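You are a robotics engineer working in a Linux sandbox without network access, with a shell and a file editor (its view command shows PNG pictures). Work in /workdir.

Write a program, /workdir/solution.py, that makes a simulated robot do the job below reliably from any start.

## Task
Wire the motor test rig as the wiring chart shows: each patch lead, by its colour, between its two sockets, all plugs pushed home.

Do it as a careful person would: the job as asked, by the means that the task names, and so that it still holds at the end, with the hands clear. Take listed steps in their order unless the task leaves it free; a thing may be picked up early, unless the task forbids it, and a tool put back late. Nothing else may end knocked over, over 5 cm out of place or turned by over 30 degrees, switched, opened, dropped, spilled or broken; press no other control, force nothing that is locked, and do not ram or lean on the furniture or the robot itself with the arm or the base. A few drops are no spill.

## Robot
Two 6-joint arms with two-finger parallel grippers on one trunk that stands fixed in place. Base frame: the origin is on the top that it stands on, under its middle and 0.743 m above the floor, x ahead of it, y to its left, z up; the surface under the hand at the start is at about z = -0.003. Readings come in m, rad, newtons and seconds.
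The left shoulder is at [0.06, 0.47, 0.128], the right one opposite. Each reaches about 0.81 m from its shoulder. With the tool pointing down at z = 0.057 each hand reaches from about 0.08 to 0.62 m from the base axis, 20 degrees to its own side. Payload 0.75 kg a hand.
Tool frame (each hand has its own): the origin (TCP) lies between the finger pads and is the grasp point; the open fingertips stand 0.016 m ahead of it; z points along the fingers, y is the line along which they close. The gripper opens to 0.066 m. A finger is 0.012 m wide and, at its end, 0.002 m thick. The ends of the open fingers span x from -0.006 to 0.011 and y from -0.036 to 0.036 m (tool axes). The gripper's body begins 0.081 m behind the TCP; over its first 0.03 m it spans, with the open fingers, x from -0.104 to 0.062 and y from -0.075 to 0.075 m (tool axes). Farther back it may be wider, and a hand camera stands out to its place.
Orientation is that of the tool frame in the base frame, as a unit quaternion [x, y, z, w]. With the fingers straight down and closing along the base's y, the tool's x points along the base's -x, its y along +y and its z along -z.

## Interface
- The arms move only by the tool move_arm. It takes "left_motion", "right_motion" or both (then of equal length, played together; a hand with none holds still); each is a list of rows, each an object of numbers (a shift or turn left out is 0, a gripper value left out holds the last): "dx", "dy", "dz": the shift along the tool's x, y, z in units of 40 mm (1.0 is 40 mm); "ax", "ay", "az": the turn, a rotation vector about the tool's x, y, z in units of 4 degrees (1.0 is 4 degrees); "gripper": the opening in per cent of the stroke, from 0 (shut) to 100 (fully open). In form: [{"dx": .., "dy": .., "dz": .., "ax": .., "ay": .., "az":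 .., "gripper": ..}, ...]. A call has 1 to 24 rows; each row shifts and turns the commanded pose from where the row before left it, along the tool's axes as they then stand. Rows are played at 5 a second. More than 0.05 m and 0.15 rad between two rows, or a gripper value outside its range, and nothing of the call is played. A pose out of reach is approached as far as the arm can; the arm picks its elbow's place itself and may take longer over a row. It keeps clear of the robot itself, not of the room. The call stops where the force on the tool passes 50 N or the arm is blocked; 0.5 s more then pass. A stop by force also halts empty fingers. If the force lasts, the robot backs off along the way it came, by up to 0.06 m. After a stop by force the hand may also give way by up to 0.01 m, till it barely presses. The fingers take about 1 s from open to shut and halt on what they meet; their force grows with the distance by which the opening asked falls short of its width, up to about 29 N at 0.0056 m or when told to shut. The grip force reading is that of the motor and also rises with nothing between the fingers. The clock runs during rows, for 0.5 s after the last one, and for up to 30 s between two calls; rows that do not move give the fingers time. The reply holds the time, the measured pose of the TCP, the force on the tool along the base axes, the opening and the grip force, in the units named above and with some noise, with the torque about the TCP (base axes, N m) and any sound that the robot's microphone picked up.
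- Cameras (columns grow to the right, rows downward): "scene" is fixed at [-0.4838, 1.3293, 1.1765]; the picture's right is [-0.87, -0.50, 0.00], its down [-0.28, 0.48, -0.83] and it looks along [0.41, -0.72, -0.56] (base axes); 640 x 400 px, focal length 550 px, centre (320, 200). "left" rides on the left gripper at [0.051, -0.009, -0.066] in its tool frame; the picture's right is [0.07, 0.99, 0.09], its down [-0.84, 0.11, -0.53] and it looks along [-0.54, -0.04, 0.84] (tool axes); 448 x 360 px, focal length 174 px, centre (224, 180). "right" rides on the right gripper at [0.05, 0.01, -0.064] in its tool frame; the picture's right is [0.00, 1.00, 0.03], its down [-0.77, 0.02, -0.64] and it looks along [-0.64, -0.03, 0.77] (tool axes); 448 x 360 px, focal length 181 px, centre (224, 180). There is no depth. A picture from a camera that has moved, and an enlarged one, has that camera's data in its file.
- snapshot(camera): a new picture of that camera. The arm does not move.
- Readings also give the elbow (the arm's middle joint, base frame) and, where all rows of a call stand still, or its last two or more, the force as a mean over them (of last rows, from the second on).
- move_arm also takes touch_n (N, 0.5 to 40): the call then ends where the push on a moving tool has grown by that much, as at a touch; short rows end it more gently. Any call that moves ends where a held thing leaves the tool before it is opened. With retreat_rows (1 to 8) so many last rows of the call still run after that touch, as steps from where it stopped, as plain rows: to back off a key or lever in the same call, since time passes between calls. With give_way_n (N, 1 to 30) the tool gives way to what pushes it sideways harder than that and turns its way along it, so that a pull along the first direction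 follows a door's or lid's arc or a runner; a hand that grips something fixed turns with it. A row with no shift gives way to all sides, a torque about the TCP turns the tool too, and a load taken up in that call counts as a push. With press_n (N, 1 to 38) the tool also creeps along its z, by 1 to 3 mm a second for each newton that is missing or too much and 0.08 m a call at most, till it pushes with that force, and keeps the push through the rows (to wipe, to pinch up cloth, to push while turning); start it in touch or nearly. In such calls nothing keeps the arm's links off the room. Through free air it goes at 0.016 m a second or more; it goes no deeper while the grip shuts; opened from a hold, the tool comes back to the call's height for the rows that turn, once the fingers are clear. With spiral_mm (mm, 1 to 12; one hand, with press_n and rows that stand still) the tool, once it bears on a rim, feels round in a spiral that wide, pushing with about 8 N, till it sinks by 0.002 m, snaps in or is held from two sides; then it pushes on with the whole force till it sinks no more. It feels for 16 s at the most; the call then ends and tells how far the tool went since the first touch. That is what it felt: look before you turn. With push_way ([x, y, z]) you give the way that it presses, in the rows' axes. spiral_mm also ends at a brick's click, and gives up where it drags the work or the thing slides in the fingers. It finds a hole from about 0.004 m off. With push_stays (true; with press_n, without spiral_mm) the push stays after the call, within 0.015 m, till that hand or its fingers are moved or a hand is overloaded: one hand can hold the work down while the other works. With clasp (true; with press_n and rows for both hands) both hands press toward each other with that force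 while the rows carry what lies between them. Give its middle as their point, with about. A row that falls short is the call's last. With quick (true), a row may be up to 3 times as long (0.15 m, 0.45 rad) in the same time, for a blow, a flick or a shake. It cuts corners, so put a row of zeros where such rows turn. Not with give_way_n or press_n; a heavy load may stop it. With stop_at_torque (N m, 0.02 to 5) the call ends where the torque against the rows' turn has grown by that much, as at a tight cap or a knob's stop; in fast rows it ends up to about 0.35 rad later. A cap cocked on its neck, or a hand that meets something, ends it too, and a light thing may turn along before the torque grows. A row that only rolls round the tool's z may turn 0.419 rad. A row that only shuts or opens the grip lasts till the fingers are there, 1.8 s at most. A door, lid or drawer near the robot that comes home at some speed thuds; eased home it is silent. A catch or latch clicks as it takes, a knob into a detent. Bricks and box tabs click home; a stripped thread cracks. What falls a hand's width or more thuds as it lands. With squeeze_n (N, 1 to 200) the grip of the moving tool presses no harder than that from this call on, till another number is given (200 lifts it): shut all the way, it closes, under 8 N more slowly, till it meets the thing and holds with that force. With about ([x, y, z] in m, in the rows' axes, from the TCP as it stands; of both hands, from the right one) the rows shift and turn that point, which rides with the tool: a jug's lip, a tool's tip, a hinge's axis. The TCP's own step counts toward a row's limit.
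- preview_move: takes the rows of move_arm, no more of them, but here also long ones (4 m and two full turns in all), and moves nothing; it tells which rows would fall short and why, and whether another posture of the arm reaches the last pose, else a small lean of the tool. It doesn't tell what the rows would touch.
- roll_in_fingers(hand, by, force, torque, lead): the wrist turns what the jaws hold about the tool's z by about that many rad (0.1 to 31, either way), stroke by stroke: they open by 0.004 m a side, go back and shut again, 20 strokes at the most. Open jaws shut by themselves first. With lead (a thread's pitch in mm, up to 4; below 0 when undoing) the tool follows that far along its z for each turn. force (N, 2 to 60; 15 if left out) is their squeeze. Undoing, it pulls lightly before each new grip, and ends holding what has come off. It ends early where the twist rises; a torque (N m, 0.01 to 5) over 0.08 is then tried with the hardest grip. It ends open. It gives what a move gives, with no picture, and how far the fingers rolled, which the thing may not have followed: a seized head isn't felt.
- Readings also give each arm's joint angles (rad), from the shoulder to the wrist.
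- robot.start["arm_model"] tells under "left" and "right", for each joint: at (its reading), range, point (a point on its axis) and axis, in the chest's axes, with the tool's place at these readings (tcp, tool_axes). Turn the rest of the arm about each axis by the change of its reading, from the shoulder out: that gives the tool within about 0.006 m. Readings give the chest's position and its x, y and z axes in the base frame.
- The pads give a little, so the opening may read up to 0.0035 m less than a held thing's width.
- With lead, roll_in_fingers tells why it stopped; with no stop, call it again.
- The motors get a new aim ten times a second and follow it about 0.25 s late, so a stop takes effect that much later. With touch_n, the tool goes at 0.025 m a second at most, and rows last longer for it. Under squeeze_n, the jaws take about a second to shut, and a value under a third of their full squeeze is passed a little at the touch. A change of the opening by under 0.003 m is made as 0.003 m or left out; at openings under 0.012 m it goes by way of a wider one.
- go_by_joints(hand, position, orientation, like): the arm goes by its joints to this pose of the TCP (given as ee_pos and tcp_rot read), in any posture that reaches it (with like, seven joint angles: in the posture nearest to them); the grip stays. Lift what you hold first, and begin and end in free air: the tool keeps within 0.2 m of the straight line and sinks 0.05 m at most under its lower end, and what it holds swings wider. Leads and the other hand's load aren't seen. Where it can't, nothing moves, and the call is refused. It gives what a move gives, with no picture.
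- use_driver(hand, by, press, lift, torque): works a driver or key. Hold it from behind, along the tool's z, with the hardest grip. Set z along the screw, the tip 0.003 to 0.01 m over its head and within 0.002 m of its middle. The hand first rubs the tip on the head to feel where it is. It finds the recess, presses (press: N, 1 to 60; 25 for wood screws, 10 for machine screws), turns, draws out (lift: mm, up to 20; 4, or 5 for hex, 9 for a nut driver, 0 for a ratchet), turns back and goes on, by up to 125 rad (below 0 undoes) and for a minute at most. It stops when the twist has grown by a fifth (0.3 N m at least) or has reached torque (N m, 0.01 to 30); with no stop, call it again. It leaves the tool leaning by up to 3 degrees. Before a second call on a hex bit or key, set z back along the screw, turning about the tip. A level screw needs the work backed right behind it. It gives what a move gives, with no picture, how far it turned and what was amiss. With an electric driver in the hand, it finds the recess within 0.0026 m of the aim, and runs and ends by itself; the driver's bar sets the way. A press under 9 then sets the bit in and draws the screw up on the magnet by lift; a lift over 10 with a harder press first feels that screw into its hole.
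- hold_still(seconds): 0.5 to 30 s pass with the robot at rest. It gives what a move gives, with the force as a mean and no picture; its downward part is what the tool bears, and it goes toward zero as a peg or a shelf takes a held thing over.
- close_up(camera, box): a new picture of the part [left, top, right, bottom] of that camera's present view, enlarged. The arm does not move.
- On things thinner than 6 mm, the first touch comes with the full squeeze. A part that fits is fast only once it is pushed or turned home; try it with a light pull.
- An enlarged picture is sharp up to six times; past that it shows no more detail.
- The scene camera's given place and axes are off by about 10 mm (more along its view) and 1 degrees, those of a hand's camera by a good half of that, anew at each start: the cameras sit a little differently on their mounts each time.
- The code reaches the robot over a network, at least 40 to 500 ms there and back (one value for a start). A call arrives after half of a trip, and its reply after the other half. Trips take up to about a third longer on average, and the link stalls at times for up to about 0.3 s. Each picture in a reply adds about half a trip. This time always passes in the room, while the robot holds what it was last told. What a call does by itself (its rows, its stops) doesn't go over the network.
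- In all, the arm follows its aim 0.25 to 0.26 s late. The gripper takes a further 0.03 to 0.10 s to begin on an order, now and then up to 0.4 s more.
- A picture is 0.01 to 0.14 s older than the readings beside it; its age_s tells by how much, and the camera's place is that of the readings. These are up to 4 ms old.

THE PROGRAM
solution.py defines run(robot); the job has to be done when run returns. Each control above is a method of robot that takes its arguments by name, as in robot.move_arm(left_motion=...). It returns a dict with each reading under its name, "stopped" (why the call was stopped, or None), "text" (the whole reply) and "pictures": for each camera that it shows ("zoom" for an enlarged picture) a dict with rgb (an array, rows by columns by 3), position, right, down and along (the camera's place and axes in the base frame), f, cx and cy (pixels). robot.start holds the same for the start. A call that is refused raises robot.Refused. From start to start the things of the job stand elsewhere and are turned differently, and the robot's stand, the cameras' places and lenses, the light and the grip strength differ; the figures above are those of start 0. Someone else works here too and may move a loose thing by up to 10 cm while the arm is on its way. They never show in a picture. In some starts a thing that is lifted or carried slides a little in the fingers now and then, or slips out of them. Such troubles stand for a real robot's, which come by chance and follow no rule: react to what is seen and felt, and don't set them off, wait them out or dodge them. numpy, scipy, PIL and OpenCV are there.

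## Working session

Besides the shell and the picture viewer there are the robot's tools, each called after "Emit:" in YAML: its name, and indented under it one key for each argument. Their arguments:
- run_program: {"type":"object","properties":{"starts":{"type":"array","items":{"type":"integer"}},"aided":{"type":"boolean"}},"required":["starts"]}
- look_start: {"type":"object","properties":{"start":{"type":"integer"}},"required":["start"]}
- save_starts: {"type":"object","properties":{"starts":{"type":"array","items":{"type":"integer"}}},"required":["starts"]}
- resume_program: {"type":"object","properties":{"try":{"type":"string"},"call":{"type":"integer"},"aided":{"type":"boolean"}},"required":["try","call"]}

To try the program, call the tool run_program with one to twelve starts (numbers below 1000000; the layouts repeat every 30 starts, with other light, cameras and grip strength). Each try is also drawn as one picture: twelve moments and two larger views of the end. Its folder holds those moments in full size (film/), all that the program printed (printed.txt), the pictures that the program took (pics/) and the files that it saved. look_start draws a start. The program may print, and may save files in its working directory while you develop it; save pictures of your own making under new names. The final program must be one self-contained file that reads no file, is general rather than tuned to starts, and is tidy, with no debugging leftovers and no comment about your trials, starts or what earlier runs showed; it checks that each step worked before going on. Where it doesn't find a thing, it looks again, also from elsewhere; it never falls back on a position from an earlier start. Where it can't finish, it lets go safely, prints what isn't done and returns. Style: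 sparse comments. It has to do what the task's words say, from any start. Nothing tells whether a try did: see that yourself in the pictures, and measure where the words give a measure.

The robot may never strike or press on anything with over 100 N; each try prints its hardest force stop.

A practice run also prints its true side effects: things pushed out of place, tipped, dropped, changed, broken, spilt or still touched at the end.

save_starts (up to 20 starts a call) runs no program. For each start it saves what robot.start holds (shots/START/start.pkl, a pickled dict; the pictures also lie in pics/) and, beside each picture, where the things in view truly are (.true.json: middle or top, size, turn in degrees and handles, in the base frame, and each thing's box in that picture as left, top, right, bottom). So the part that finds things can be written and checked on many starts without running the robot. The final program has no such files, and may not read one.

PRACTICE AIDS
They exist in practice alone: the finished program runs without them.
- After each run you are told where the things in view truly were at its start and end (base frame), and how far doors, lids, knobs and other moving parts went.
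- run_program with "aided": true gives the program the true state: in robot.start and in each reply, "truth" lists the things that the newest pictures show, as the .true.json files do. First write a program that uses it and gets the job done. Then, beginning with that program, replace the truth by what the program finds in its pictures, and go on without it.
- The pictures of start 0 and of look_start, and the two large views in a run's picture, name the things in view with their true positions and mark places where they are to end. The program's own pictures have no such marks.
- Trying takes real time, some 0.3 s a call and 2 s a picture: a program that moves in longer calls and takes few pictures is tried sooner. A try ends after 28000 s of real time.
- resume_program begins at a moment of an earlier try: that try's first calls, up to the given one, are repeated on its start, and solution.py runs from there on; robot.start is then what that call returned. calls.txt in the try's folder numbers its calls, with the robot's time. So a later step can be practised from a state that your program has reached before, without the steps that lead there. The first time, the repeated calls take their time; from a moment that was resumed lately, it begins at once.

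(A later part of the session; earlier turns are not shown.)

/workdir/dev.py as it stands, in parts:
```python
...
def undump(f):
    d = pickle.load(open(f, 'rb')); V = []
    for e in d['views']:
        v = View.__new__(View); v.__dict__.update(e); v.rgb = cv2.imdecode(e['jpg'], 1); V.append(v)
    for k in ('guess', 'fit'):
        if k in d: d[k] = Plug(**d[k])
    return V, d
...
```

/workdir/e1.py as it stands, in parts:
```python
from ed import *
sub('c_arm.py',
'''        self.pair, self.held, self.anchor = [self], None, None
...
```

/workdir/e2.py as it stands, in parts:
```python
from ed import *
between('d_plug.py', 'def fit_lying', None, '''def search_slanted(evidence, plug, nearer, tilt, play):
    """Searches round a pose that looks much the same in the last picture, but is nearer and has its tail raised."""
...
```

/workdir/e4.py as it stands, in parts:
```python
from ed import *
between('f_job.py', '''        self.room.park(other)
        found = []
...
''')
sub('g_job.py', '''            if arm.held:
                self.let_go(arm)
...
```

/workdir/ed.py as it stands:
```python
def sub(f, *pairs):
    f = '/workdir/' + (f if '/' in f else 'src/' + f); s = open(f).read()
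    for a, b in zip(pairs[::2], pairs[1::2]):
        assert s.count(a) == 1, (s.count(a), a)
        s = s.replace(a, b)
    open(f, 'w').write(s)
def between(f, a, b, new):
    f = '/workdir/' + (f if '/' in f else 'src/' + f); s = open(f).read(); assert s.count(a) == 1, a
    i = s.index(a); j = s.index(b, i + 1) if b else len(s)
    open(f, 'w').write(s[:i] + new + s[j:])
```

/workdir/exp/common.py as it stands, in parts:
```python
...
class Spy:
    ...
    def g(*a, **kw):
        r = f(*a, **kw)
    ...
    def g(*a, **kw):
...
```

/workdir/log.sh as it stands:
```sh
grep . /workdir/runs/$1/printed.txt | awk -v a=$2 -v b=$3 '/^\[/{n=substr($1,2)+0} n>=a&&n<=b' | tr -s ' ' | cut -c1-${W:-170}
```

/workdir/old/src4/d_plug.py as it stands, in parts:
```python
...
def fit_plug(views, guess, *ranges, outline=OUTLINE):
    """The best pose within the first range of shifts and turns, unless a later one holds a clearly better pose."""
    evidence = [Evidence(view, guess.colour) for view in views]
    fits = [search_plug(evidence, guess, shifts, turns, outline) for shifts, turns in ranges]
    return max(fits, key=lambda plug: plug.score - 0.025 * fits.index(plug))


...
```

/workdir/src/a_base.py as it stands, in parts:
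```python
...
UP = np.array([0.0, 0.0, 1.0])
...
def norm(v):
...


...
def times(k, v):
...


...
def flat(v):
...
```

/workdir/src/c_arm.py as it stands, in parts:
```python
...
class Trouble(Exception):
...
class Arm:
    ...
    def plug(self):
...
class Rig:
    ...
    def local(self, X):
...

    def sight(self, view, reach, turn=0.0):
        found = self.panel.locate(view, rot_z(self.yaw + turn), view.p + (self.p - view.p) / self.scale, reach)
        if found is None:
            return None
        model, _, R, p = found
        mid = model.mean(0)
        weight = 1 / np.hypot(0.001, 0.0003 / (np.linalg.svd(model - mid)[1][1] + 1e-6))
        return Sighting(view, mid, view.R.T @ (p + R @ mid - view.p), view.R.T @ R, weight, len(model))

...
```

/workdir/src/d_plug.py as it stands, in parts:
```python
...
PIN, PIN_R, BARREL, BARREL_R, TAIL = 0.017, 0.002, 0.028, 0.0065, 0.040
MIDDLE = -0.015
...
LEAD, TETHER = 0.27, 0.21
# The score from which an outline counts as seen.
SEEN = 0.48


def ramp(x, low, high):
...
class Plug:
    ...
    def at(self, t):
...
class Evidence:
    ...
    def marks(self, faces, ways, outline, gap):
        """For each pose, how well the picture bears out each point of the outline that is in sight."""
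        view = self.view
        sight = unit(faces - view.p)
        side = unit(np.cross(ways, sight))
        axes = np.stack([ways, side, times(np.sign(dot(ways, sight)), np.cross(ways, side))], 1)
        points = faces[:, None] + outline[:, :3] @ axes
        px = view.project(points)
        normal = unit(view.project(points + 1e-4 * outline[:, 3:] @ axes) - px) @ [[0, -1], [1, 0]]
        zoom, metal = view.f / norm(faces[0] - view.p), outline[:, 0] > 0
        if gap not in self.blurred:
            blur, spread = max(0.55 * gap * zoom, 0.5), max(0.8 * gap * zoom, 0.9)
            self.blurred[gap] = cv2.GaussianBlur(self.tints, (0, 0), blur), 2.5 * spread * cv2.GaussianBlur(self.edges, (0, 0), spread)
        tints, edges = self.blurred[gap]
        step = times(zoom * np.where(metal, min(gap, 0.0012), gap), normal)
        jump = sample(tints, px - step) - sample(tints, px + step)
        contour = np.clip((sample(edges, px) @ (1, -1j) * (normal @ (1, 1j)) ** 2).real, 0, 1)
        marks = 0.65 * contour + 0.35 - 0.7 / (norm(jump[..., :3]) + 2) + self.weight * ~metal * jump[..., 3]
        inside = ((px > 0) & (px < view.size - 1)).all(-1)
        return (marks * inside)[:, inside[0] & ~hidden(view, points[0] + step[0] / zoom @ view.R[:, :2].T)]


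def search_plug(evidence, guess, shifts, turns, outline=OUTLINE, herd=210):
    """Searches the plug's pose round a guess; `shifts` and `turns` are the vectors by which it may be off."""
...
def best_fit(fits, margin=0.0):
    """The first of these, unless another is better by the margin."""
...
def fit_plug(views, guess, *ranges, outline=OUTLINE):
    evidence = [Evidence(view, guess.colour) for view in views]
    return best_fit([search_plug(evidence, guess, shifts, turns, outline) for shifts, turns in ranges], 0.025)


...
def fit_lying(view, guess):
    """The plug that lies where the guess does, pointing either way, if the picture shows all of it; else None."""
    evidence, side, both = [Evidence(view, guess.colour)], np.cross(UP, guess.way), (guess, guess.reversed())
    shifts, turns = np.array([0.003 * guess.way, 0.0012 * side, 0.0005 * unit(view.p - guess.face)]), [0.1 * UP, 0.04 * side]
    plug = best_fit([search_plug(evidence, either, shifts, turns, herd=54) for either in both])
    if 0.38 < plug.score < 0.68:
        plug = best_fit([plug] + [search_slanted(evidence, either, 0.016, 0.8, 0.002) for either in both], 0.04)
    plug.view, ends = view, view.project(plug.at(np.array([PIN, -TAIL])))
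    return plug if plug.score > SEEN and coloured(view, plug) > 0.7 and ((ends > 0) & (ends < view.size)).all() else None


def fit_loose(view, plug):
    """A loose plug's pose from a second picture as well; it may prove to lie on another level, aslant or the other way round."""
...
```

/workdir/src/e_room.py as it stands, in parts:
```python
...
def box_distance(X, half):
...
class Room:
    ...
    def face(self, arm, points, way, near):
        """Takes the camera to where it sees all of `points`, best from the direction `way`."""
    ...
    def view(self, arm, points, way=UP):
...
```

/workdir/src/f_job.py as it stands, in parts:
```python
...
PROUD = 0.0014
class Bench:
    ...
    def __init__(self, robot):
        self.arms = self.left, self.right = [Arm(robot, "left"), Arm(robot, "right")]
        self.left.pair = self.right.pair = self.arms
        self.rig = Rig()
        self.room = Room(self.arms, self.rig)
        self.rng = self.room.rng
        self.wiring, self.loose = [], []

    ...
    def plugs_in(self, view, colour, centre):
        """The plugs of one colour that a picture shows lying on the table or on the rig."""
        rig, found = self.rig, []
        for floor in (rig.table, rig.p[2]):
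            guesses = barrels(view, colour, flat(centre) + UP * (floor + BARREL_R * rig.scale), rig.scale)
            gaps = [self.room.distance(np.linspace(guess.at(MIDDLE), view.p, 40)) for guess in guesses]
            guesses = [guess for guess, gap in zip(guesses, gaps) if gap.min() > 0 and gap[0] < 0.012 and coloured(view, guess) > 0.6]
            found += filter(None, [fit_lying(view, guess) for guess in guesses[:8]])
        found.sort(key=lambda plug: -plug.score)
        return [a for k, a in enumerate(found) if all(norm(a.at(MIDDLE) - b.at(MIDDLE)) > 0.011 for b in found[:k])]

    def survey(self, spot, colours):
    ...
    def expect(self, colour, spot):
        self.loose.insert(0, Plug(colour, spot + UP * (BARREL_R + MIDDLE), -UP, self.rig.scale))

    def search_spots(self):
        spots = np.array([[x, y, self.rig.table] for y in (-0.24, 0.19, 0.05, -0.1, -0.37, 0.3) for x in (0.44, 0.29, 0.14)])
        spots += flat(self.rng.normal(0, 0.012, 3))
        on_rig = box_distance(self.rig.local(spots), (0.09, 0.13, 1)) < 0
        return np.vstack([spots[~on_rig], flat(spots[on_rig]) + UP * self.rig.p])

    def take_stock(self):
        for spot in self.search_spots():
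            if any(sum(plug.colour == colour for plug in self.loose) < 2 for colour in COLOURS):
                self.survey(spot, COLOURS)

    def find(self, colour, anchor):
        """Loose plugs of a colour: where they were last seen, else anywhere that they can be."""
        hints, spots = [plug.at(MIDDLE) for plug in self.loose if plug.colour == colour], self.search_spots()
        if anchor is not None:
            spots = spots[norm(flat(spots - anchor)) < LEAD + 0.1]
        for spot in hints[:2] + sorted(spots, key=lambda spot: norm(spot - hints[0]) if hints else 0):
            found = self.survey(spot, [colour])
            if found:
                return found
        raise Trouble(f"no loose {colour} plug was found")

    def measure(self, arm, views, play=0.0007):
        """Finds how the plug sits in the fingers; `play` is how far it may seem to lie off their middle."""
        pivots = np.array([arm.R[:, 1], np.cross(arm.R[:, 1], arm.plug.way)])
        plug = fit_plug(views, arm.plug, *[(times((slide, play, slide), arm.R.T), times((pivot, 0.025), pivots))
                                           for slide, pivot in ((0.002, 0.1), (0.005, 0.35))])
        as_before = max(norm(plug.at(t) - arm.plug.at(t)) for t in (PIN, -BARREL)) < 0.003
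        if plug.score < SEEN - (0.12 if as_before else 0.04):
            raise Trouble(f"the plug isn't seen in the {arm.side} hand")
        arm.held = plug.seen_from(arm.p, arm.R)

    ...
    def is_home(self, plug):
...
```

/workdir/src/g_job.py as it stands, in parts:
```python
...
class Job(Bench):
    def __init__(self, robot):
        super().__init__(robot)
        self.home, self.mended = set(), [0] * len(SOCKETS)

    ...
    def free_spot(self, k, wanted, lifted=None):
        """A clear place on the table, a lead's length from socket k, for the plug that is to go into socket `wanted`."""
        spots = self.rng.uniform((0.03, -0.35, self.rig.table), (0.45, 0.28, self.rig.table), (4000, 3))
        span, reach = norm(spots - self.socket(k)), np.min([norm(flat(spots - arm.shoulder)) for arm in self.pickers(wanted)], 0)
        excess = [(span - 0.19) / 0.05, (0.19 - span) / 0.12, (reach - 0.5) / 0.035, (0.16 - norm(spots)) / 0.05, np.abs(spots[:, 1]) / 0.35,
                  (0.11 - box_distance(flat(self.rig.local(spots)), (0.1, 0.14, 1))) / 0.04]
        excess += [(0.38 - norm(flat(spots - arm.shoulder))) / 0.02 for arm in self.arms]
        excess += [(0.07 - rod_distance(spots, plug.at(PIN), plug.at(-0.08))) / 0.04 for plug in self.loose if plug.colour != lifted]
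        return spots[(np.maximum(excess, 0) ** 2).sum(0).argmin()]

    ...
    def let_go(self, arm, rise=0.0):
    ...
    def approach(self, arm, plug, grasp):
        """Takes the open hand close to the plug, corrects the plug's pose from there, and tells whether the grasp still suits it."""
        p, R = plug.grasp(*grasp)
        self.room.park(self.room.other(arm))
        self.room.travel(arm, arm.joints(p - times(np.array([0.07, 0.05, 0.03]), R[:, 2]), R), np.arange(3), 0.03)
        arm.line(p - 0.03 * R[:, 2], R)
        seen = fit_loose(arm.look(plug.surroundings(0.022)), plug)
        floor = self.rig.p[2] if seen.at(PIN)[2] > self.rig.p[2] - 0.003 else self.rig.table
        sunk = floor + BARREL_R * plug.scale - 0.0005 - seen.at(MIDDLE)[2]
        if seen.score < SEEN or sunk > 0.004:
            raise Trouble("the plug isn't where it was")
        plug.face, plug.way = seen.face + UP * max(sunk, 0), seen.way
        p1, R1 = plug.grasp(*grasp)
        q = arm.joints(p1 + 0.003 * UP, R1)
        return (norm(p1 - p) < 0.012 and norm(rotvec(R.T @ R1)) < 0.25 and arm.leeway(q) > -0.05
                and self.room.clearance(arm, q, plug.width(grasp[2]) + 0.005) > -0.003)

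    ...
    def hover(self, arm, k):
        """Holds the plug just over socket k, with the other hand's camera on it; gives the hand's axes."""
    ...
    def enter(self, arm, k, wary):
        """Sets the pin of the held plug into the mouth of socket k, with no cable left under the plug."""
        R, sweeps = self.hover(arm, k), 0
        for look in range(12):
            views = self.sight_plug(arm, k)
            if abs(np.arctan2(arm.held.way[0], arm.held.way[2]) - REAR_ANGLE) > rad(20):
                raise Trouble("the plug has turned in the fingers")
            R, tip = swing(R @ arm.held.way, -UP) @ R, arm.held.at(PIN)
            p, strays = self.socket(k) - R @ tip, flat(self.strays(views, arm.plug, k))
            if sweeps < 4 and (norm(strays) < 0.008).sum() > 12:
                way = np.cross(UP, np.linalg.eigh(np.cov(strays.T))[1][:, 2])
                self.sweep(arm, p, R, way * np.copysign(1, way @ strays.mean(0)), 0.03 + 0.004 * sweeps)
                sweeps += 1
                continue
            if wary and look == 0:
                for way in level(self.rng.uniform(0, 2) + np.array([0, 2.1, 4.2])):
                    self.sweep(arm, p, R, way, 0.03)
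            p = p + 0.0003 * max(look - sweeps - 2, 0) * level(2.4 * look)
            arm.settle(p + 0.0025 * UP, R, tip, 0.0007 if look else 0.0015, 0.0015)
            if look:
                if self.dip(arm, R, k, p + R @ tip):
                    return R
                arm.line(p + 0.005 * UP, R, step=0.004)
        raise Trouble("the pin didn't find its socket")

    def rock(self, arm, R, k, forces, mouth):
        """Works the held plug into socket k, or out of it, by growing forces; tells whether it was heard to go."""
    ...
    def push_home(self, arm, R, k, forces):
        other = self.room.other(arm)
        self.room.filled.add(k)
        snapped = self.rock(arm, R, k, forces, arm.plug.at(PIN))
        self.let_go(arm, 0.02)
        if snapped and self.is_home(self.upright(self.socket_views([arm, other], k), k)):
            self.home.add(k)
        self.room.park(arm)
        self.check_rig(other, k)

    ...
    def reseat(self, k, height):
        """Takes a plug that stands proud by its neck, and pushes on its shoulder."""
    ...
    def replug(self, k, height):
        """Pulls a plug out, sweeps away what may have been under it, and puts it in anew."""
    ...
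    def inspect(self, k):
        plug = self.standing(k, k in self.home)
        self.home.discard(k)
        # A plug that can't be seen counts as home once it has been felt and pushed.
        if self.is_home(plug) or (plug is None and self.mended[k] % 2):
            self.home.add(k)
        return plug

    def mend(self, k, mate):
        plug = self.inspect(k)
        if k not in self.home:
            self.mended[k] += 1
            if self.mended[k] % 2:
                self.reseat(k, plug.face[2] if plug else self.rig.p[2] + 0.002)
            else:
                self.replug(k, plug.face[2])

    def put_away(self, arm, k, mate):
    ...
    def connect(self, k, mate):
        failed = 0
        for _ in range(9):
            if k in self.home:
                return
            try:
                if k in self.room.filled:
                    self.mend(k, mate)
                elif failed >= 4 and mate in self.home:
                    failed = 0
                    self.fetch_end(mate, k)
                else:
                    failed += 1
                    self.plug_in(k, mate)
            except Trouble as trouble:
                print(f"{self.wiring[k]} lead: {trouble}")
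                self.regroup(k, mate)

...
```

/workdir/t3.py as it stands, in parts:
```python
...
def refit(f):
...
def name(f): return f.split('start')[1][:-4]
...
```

```bash
cd /workdir && G=1 ./py t4.py 037 sight_plug,meet,hand_over 230 8 13:805 17:779 0:816 0:934 0:939 18:944 6:352 8:679 18:885; sed -n '652p;655p' runs/037_start6/calls.txt | cut -c1-300; sh log.sh 037_start18 868 890 | cut -c1-130; sh log.sh 037_start17 473 497 | cut -c1-130 | grep -v survey
```

```text
652 1197.8 s move_arm
655 1200.0 s move_arm
[868 1388s] PLUG_IN 10 white
[870 1390s] survey [ 0.129 0.092 -0.004] ['white [ 0.069 0.005 -0.004] [-0.87 0.49 -0.06] 0.80']
[870 1390s] pick left white [ 0.069 0.005 -0.004] [-0.87 0.49 -0.06] 0.80 tilt -23 beta 76 along -0.0040
[873 1396s] fit pick white [ 0.068 0.005 -0.004] [-0.87 0.5 -0.06] 0.74 moved [-0.4 -0.3 -0.3]
[880 1405s] unsettled [ 0.9 -0.7 1.9]
[881 1406s] shut left 0.0122 32.8
[883 1408s] held meet left face [ 9.2 0.4 19.4] beta 70.4 wy -0.004 score 0.69
[883 1408s] pass options 0 cost 9.00 white [ 0.152 -0.036 0.112] [ 0.03 0.75 -0.66] 0.69
[883 1408s] TROUBLE no free way for the left arm ['plug_in', 'hand_over', 'meet', 'travel']
[885 1408s] held meet left face [ 8.7 0.2 21. ] beta 65.2 wy -0.013 score 0.70
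[885 1408s] TROUBLE too little of the plug is free for the other hand ['hand_over', 'meet', 'plan_pass', 'rear_grip']
[887 1408s] held meet left face [ 8.4 0.1 21.7] beta 64.2 wy -0.015 score 0.71
[887 1408s] TROUBLE too little of the plug is free for the other hand ['hand_over', 'meet', 'plan_pass', 'rear_grip']
white lead: too little of the plug is free for the other hand
[473 1056s] laid [ 0.101 0.037 -0.003]
[473 1056s] PLUG_IN 9 black
[478 1070s] pick left black [ 0.152 -0.026 0.004] [ 0. -1. -0.02] 0.61 tilt 21 beta -101 along -0.0040
[481 1078s] fit pick black [ 0.152 -0.027 0.003] [ 0.01 -1. -0.02] 0.64 moved [ 0.4 -0.7 -0.6]
[487 1088s] shut left 0.012 33.5
[492 1101s] trailed [ 0.106 -0.033 -0.003] [-0.063 -0.682 0.728]
[493 1101s] held meet left face [-0.3 0.3 12.2] beta -106.0 wy 0.013 score 0.79
[493 1101s] pass options 846 cost -0.31 black [ 0.196 -0.09 0.21 ] [0.75 0.34 0.57] 0.79
[495 1106s] held meet left face [ 0.6 0.1 11.8] beta -106.3 wy -0.001 score 0.85
[495 1106s] TROUBLE no free way for the right arm ['plug_in', 'hand_over', 'meet', 'travel']
[497 1106s] held meet left face [ 0.3 0. 12.2] beta -106.0 wy -0.005 score 0.82
[497 1106s] pass options 825 cost -0.58 black [0.128 0.021 0.161] [-0.39 0.75 -0.54] 0.82
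```

View /workdir/tmp/a.png

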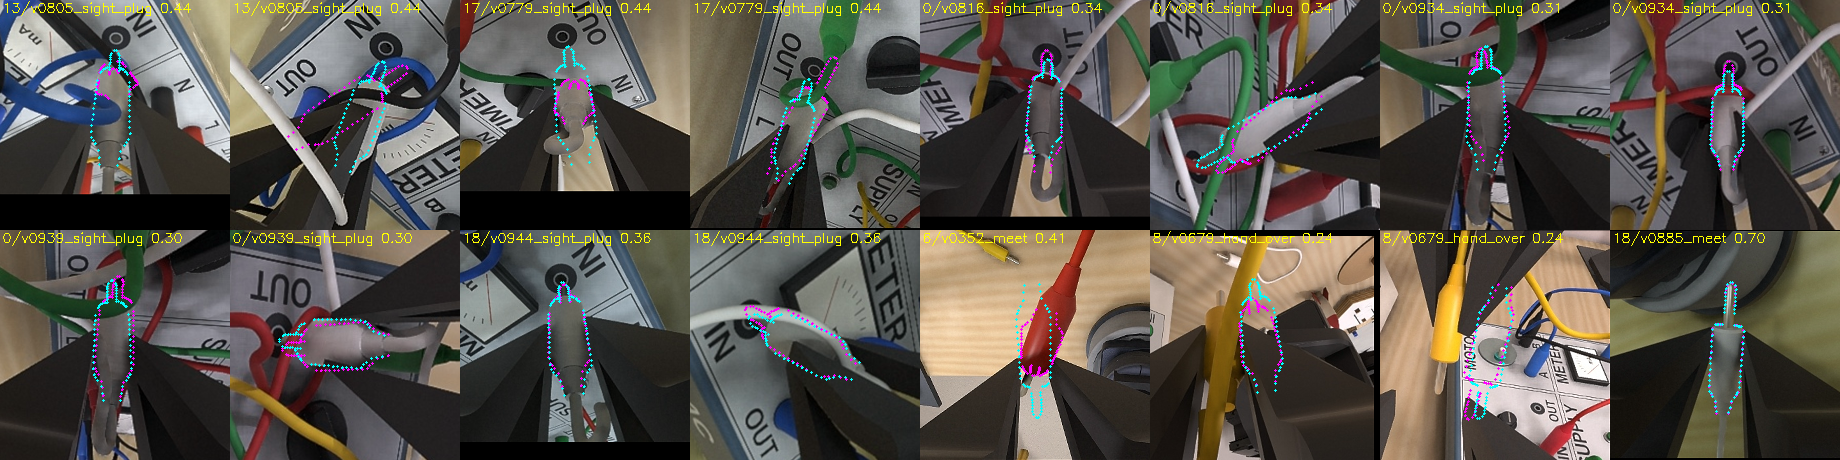

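```bash
cd /workdir && cat > e6.py <<'E'
from ed import *
sub('d_plug.py', '''        inside = ((px > 0) & (px < view.size - 1)).all(-1)
''', '''        # Seen end on, the outline shrinks to a few pixels and proves little.
        marks = 0.3 + times(ramp(norm(np.cross(ways, sight)), 0.1, 0.38), marks - 0.3)
        inside = ((px > 0) & (px < view.size - 1)).all(-1)
''', '''    return best_fit([search_plug(evidence, guess, shifts, turns, outline) for shifts, turns in ranges], 0.025)
''', '''    fits = [search_plug(evidence, guess, shifts, turns, outline) for shifts, turns in ranges]
    return best_fit(fits, max(0.025, 0.45 - fits[0].score))
''', '''for either in both], 0.04)''', '''for either in both], max(0.04, PLAIN - plug.score))''',
'''# The score from which an outline counts as seen.
SEEN = 0.48
''', '''# The scores from which an outline counts as seen, and as plainly seen.
SEEN, PLAIN = 0.48, 0.55
''')
sub('f_job.py', '(0.12 if as_before', '(0.15 if as_before', 'self.wiring, self.loose = [], []', 'self.wiring, self.loose, self.duds = [], [], []',
'''            gaps = [self.room''', '''            guesses = [guess for guess in guesses if floor == rig.table or rig.beside(guess.at(MIDDLE)) < 0.008]
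            gaps = [self.room''', '''gap.min() > 0 and gap[0] < 0.012 and''', '''gap.min() > 0 and''',
'''        found.sort(key=lambda plug: -plug.score)
''', '''        for plug in found:
            plug.score -= 0.06 * sum(norm(plug.at(MIDDLE) - dud) < 0.02 for dud in self.duds)
        found = sorted((plug for plug in found if plug.score > SEEN), key=lambda plug: -plug.score)
''', '''-UP, self.rig.scale))

    def search_spots''', '''-UP, self.rig.scale, 1.0))

    def search_spots''', '''box_distance(self.rig.local(spots), (0.09, 0.13, 1)) < 0''', '''self.rig.beside(spots) < -0.01''',
'''sum(plug.colour == colour for plug in self.loose) < 2''', '''sum(plug.colour == colour and plug.score > PLAIN for plug in self.loose) < 2''')
between('f_job.py', '''        hints, spots = [''', '''    def measure''', '''        hints = [plug.at(MIDDLE) for plug in sorted(self.loose, key=lambda plug: -plug.score) if plug.colour == colour][:3]
        spots, found = self.search_spots(), []
        if anchor is not None:
            spots = spots[norm(flat(spots - anchor)) < LEAD + 0.1]
        for j, spot in enumerate(hints + sorted(spots, key=lambda spot: norm(spot - hints[0]) if hints else 0)):
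            with suppress(Trouble):
                found += self.survey(spot, [colour])
            if found and (j >= 2 or best_fit(found).score > PLAIN):
                return found
        self.duds = []
        raise Trouble(f"no loose {colour} plug was found")

''')
sub('c_arm.py', '''    def sight(self, view, reach''', '''    def beside(self, X):
        """How far these points are from the rig's outline, seen from above."""
        return self.scale * box_distance(flat(self.local(X)), (0.1, 0.14, 1))

    def sight(self, view, reach''')
sub('g_job.py', 'box_distance(flat(self.rig.local(spots)), (0.1, 0.14, 1))', 'self.rig.beside(spots)',
'''            raise Trouble("the plug isn't where it was")''', '''            self.duds.append(plug.at(MIDDLE))
            raise Trouble("the plug isn't where it was")''', '''        failed = 0
        for _ in range(9):''', '''        failed, self.duds = 0, []
        for _ in range(9):''', 'self.home, self.mended = set(), [0]', 'self.home, self.snapped, self.mended = set(), set(), [0]',
'''        snapped = self.rock(arm, R, k, forces, arm.plug.at(PIN))
        self.let_go(arm, 0.02)
        if snapped and''', '''        if self.rock(arm, R, k, forces, arm.plug.at(PIN)):
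            self.snapped.add(k)
        self.let_go(arm, 0.02)
        if k in self.snapped and''', '''        # A plug that can't be seen counts as home once it has been felt and pushed.
        if self.is_home(plug) or (plug is None and self.mended[k] % 2):
''', '''        # Only a plain gap counts against a plug that has snapped in and has been pushed again.
        gap = plug is not None and plug.score > PLAIN and plug.face[2] > self.rig.p[2] + PROUD + 0.0003
        if self.is_home(plug) or (k in self.snapped and self.mended[k] % 2 and not gap):
''', '''            if self.mended[k] % 2:
                self.reseat(k, plug.face[2] if plug else self.rig.p[2] + 0.002)
            else:
                self.replug(k, plug.face[2])
''', '''            remedy = self.reseat if self.mended[k] % 2 else self.replug
            remedy(k, plug.face[2] if plug else self.rig.p[2] + 0.002)
''', '''        R, sweeps = self.hover(arm, k), 0
''', '''        R, sweeps = self.hover(arm, k), 0
        self.snapped.discard(k)
''', 'def mend(self, k, mate)', 'def mend(self, k)', 'self.mend(k, mate)', 'self.mend(k)')
E
./py e6.py; cat > t10.py <<'E'
from t3 import *
def one(f):
    V, d = undump(f); g = d['guess']
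    if 'pick' in f: g.view = V[1]; p = fit_loose(V[0], g)
    else: p = refit(f)
    return '%s %.2f -> %.2f tilt %.0f gap %.1f, from guess %.1f' % (name(f), d['fit'].score, p.score, np.degrees(np.arcsin(-p.way[2])), gap(p, d['fit']), gap(p, g))
fs = ['runs/032_start%s/v%04d_pick.pkl' % (a, b) for a, b in ((4,432),(4,444),(5,750),(7,163),(7,177),(7,379),(3,920),(17,482))]
fs += [glob.glob('runs/037_start%s/v%04d_*.pkl' % (a, b))[0] for a, b in ((12,470),(12,484),(13,805),(17,779),(0,816),(14,436),(6,352))]
with Pool(2) as P: print('\n'.join(P.map(one, fs)))
E
./py t10.py; grep -h ' pick [lr]' runs/037*/printed.txt | sed 's/.*pick [a-z]* \([a-z]*\).*\] \([0-9.]*\) tilt.*/\1 \2/' | awk '$2<0.6' | sort | tr '\n' ';'
```

```text
4/v0432_pick 0.38 -> 0.66 tilt 40 gap 13.5, from guess 21.3
4/v0444_pick 0.43 -> 0.66 tilt 40 gap 59.1, from guess 61.1
5/v0750_pick 0.38 -> 0.74 tilt 38 gap 20.2, from guess 19.3
7/v0163_pick 0.35 -> 0.59 tilt 39 gap 20.6, from guess 21.0
7/v0177_pick 0.42 -> 0.57 tilt 39 gap 12.3, from guess 20.0
7/v0379_pick 0.36 -> 0.61 tilt 37 gap 22.8, from guess 19.4
3/v0920_pick 0.54 -> 0.61 tilt 39 gap 0.5, from guess 20.4
17/v0482_pick 0.59 -> 0.68 tilt 38 gap 1.0, from guess 20.3
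12/v0470_pick 0.64 -> 0.60 tilt 2 gap 6.9, from guess 1.0
12/v0484_pick 0.64 -> 0.59 tilt 0 gap 6.8, from guess 0.9
13/v0805_sight_plug 0.44 -> 0.41 tilt 88 gap 11.5, from guess 2.5
17/v0779_sight_plug 0.44 -> 0.36 tilt 61 gap 1.5, from guess 18.8
0/v0816_sight_plug 0.34 -> 0.36 tilt 85 gap 5.9, from guess 3.2
14/v0436_sight_plug 0.59 -> 0.58 tilt 73 gap 0.1, from guess 10.0
6/v0352_meet 0.41 -> 0.24 tilt 2 gap 14.1, from guess 12.3
black 0.50;black 0.51;black 0.52;black 0.53;black 0.54;black 0.55;black 0.55;black 0.56;black 0.56;black 0.57;black 0.58;black 0.59;black 0.59;black 0.59;green 0.58;green 0.58;green 0.59;white 0.49;white 0.50;white 0.51;white 0.54;yellow 0.58;yellow 0.58;
```

```bash
cd /workdir && wc -l src/*.py && cat build.sh && cat src/a_base.py src/b_panel.py
```

```text
  142 src/a_base.py
  152 src/b_panel.py
  281 src/c_arm.py
  223 src/d_plug.py
  180 src/e_room.py
  238 src/f_job.py
  497 src/g_job.py
 1713 total
# build.sh exp [run call]
cd /workdir; cat src/*.py exp/common.py exp/hooks.py exp/$1.py > solution.py; [ -n "$2" ] && python3 mkres.py runs/$2 $3 >> solution.py; python3 -c "exec(open('/workdir/solution.py').read())"
from collections import namedtuple
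from contextlib import suppress

import numpy as np
import cv2
from scipy import ndimage
from scipy.optimize import least_squares
from scipy.spatial.transform import Rotation

UP = np.array([0.0, 0.0, 1.0])
rad = np.radians


def unit(v):
    v = np.asarray(v, float)
    return v / (np.linalg.norm(v, axis=-1, keepdims=True) + 1e-12)


def norm(v):
    return np.linalg.norm(v, axis=-1)


def dot(a, b):
    return np.sum(a * b, -1)


def times(k, v):
    return np.asarray(k)[..., None] * v


def apply(R, v):
    return (R @ np.asarray(v)[..., None])[..., 0]


def back(R):
    return np.swapaxes(R, -1, -2)


def rot(v):
    v = np.asarray(v, float)
    return cv2.Rodrigues(v)[0] if v.ndim == 1 else Rotation.from_rotvec(v).as_matrix()


def rotvec(R):
    return Rotation.from_matrix(R).as_rotvec()


def rot_y(a):
    return rot(times(a, [0, 1, 0]))


def rot_z(a):
    return rot(times(a, UP))


def swing(a, b):
    """The shortest turn that takes direction a to direction b."""
    axis = np.cross(a, b)
    return rot(times(np.arctan2(norm(axis), dot(a, b)), unit(axis)))


def frame(z, x):
    z, x = np.broadcast_arrays(unit(z), x)
    y = unit(np.cross(z, x))
    return np.stack([np.cross(y, z), y, z], -1)


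def wrap(a):
    return (a + np.pi) % (2 * np.pi) - np.pi


def heading(v):
    return np.arctan2(v[..., 1], v[..., 0])


def level(a):
    return np.stack([np.cos(a), np.sin(a), 0 * a], -1)


def flat(v):
    return v * (1 - UP)


def patch(centre, half):
    """The corners of a box round `centre`."""
    return centre + half * (np.indices((2, 2, 2)).reshape(3, -1).T * 2 - 1)


def tool_axes(yaw, lean=0.0):
    """Fingers down, leaning by `lean` toward `yaw`; the camera sits on the side away from `yaw`."""
    return rot_z(yaw) @ rot_y(np.pi - lean)


UPPER = np.hypot(0.0595, 0.3)
KINK = np.arctan2(0.0595, 0.3)
FORE, HAND = 0.3, 0.1998
# The joints are kept off their stops, the elbow and the wrist off their stretched poses.
Q_LOW = np.array([-2.2, -0.9, 0.55, -2.9, 0.33, -2.95])
Q_HIGH = np.array([2.2, 1.17, 3.0, 2.9, 2.12, 2.95])


def links(shoulder, q):
    q = np.moveaxis(q, -1, 0)
    turn = rot_z(q[0])
    elbow = shoulder + (turn @ rot_y(q[1] + KINK))[..., 2] * UPPER
    fore = turn @ rot_y(q[1] + q[2]) @ rot_z(q[3])
    return elbow, fore, fore @ rot_y(q[4]) @ rot_z(q[5])


def forward(shoulder, q):
    elbow, fore, R = links(shoulder, q)
    return elbow + fore[..., 2] * FORE + R[..., 2] * HAND, R


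def inverse(shoulder, p, R):
    w = p - R[..., 2] * HAND - shoulder
    bend = np.arccos(np.clip((dot(w, w) - UPPER ** 2 - FORE ** 2) / (2 * UPPER * FORE), -1, 1))
    lift = np.arctan2(norm(flat(w)), w[..., 2]) - np.arctan2(FORE * np.sin(bend), UPPER + FORE * np.cos(bend))
    W = back(rot_z(heading(w)) @ rot_y(lift + bend)) @ R
    return np.stack([heading(w), lift - KINK, bend + KINK, heading(W[..., 2]),
                     np.arccos(np.clip(W[..., 2, 2], -1, 1)), np.arctan2(W[..., 2, 1], -W[..., 2, 0])], -1)


class View:
    def __init__(self, picture):
        self.rgb = np.ascontiguousarray(picture["rgb"], np.uint8)
        u, _, vt = np.linalg.svd(np.array([picture[k] for k in ("right", "down", "along")], float).T)
        self.R, self.p = u @ vt, np.array(picture["position"], float)
        self.f, self.c = float(picture["f"]), np.array([picture["cx"], picture["cy"]], float) - 0.5
        self.size = np.array(self.rgb.shape[1::-1])

    def project(self, X):
        local = (np.asarray(X) - self.p) @ self.R
        return local[..., :2] / np.maximum(local[..., 2:], 1e-3) * self.f + self.c

    def rays(self, px):
        xy = (np.asarray(px, float) - self.c) / self.f
        return unit(np.concatenate([xy, np.ones_like(xy[..., :1])], -1) @ self.R.T)

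    def at_height(self, px, z):
        d = self.rays(px)
        return self.p + d * ((z - self.p[2]) / d[..., 2:])


# Panel frame: x toward its back, y to its left, z up. Sockets: back row, then front row, from the left.
SOCKETS = np.array([[x - 0.025, y + dy, 0.0] for x in (0.0475, -0.0475)
                    for y in (0.09, 0.0, -0.09) for dy in (0.022, -0.022)])


def grey(rgb):
    return cv2.cvtColor(rgb, cv2.COLOR_RGB2GRAY).astype(np.float32)


def peaks(score, least, apart):
    top = (score == ndimage.maximum_filter(score, apart)) & (score > least)
    top[[0, -1]] = top[:, [0, -1]] = False
    return np.array([sharpen(score, y, x) for y, x in np.argwhere(top)]).reshape(-1, 2)


def sharpen(score, y, x):
    def vertex(a, b, c):
        return 0.5 * (a - c) / min(a - 2 * b + c, -1e-9)
    return np.array([y + vertex(*score[y - 1:y + 2, x]), x + vertex(*score[y, x - 1:x + 2])])


class Sheet:
    """A raster on a plane; rows run along its x, columns along its y."""

    def __init__(self, origin, axes, half, step):
        self.origin, self.axes, self.step = np.asarray(origin, float), np.asarray(axes, float), step
        self.mid = np.round(np.array(half) / step)
        self.points = self.world(np.moveaxis(np.indices((2 * self.mid + 1).astype(int)), 0, -1))

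    def world(self, cell):
        return self.origin + (np.asarray(cell) - self.mid) * self.step @ self.axes[:, :2].T

    def cell(self, X):
        return (np.asarray(X) - self.origin) @ np.linalg.pinv(self.axes[:, :2]).T / self.step + self.mid

    def image(self, view):
        px = view.project(self.points).astype(np.float32)
        return cv2.remap(view.rgb, px, None, cv2.INTER_LINEAR, borderMode=cv2.BORDER_REPLICATE), ((px > 0) & (px < view.size - 1)).all(-1)


def socket_grids(dots, least):
    """The sockets' pattern, laid so that at least `least` of them meet `dots` (in mm); the best ways first."""
    found, model, grids = dots @ (1, 1j), 1000 * SOCKETS @ (1, 1j, 0), []
    for i, j in ((0, 11), (5, 6), (1, 10)):
        stretch = (found[:, None] - found) / (model[i] - model[j])
        for a, b in np.argwhere(np.abs(stretch - 1.1) < 0.55):
            gaps = np.abs(found[b] + stretch[a, b] * (model[:, None] - model[j]) - found)
            near = gaps.min(1) < 13
            if near.sum() >= least:
                H, met = cv2.findHomography(SOCKETS[near, :2], dots[gaps.argmin(1)[near]], cv2.RANSAC, 2.5)
                if met.sum() >= least:
                    grids.append((-int(met.sum()), cv2.perspectiveTransform(SOCKETS[None, :, :2], H)[0]))
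    return [grid for _, grid in sorted(grids, key=lambda g: g[0])]


def dark_discs(shade, least):
    disc = np.clip(np.hypot(*np.mgrid[-10:11, -10:11]) - 6.2, 0, 1).astype(np.float32)
    score = cv2.matchTemplate(shade, disc, cv2.TM_CCOEFF_NORMED)
    score[cv2.matchTemplate(shade, disc - disc.mean(), cv2.TM_CCORR) < 30 * disc.size * disc.var()] = 0
    return peaks(score, least, 15) + 10


def find_sockets(view, centre):
    sheet = Sheet(centre, np.eye(3), (0.24, 0.32), 0.001)
    grids = socket_grids(dark_discs(grey(sheet.image(view)[0]), 0.68), 12)
    return view.project(sheet.world(grids[0])) if grids else None


def read_chart(view, centre, axes):
    """The colour of the chart's dot at each socket, and the pixels of these dots; None if it isn't legible."""
    sheet = Sheet(centre, axes, (0.22, 0.32), 0.001)
    rgb = sheet.image(view)[0].astype(np.float32)
    rgb *= 220 / (ndimage.grey_closing(cv2.blur(rgb, (3, 3)), (31, 31, 1)) + 1)
    for grid in socket_grids(dark_discs(rgb.min(-1), 0.5), 10):
        dots = sample(cv2.blur(rgb, (5, 5)), grid[:, ::-1])
        marks = np.array([likeness(dots, colour) for colour in COLOURS])
        if (np.bincount(marks.argmax(0)) == 2).all() and marks.max(0).min() > 0.4:
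            return [COLOURS[k] for k in marks.argmax(0)], view.project(sheet.world(grid))
    return None


def solve_pose(view, model, px, R, p, stiff=0.0):
    """Pose of `model` that projects it onto px, starting from R, p."""
    def miss(x):
        return np.r_[(view.project(model @ (rot(x[:3]) @ R).T + p + x[3:]) - px).ravel(), stiff * x[:3]]
    fit = least_squares(miss, np.zeros(6), loss="soft_l1", f_scale=0.5, x_scale=[1, 1, 1, 0.1, 0.1, 0.1])
    return rot(fit.x[:3]) @ R, p + fit.x[3:], np.hypot(*fit.fun[:-3].reshape(-1, 2).T)


def print_spots():
    spots = [(x + dx, y + dy, 0) for x in (0.0475, -0.0475) for y in (0.09, 0, -0.09)
             for dx, dy in [(0.038, k) for k in (-0.024, -0.012, 0, 0.012, 0.024)]
             + [(k, j) for k in (-0.025, -0.039) for j in (-0.022, 0.022)]]
    corners = [(x, y, 0) for x in (0.088, 0, -0.088) for y in (0.045, -0.045)] + [(0, 0.128, 0), (0, -0.128, 0)]
    return np.array(spots + corners)


class Panel:
    """The rig's top as it was first seen, to be recognised in later pictures."""

    def __init__(self, views, R, p):
        self.sheet = Sheet(np.zeros(3), np.eye(3), (0.115, 0.155), 0.0005)
        seen = Sheet(p, R, (0.115, 0.155), 0.0005)
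        self.rgb = seen.image(views[0])[0]
        for view in views[1:]:
            rgb, inside = seen.image(view)
            gain = self.rgb[inside].mean(0) / rgb[inside].mean(0)
            self.rgb[inside] = np.clip(rgb[inside] * gain, 0, 255)
        self.spots = print_spots()

    def matches(self, view, R, p, step, half, reach):
        sheet = Sheet(p, R, (0.115 + reach, 0.155 + reach), step)
        rgb, inside = sheet.image(view)
        shade = cv2.GaussianBlur(grey(rgb), (0, 0), 0.8)
        model = Sheet(np.zeros(3), np.eye(3), (0.115 + reach, 0.155 + reach), step)
        blur = np.hypot(0.8 * step, 0.4 * norm(view.p - p) / view.f) / self.sheet.step
        known = cv2.remap(cv2.GaussianBlur(grey(self.rgb), (0, 0), blur),
                          self.sheet.cell(model.points)[..., ::-1].astype(np.float32), None, cv2.INTER_LINEAR)
        h, w = int(half / step), int(reach / step)
        found = []
        for spot in self.spots:
            y, x = np.round(model.cell(spot)).astype(int)
            score = cv2.matchTemplate(shade[y - h - w:y + h + w + 1, x - h - w:x + h + w + 1],
                                      known[y - h:y + h + 1, x - h:x + h + 1], cv2.TM_CCOEFF_NORMED)
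            j, i = np.unravel_index(score.argmax(), score.shape)
            y1, x1 = y + j - w, x + i - w
            if score[j, i] > (0.6 if reach > 0.005 else 0.8) and 0 < j < 2 * w and 0 < i < 2 * w \
                    and inside[y1 - h:y1 + h, x1 - h:x1 + h].mean() > 0.9:
                found.append(np.r_[model.world([y, x]), sheet.world(sharpen(score, j, i) + [y - w, x - w])])
        found = np.reshape(found, (-1, 6))
        return found[:, :3], found[:, 3:]

    def locate(self, view, R, p, reach=0.04):
        """Panel points and the pixels that show them, and the pose that they give; None if it isn't seen."""
        model, seen = self.matches(view, R, p, 0.001, 0.012, reach)
        if len(model) < 4:
            return None
        flat = ((seen - p) @ R)[:, :2]
        agree = cv2.estimateAffinePartial2D(model[:, :2] * 1000, flat * 1000, ransacReprojThreshold=4)[1].ravel() > 0
        if agree.sum() < 4:
            return None
        R, p, _ = solve_pose(view, model[agree], view.project(seen[agree]), R, p, stiff=10)
        for reach in (0.005, 0.002):
            model, seen = self.matches(view, R, p, 0.0005, 0.007, reach)
            if len(model) < 6:
                return None
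            px = view.project(seen)
            R, p, miss = solve_pose(view, model, px, R, p, stiff=2)
        good = miss < max(0.7, view.f / 400)
        return (model[good], px[good], R, p) if good.sum() >= 6 else None
```

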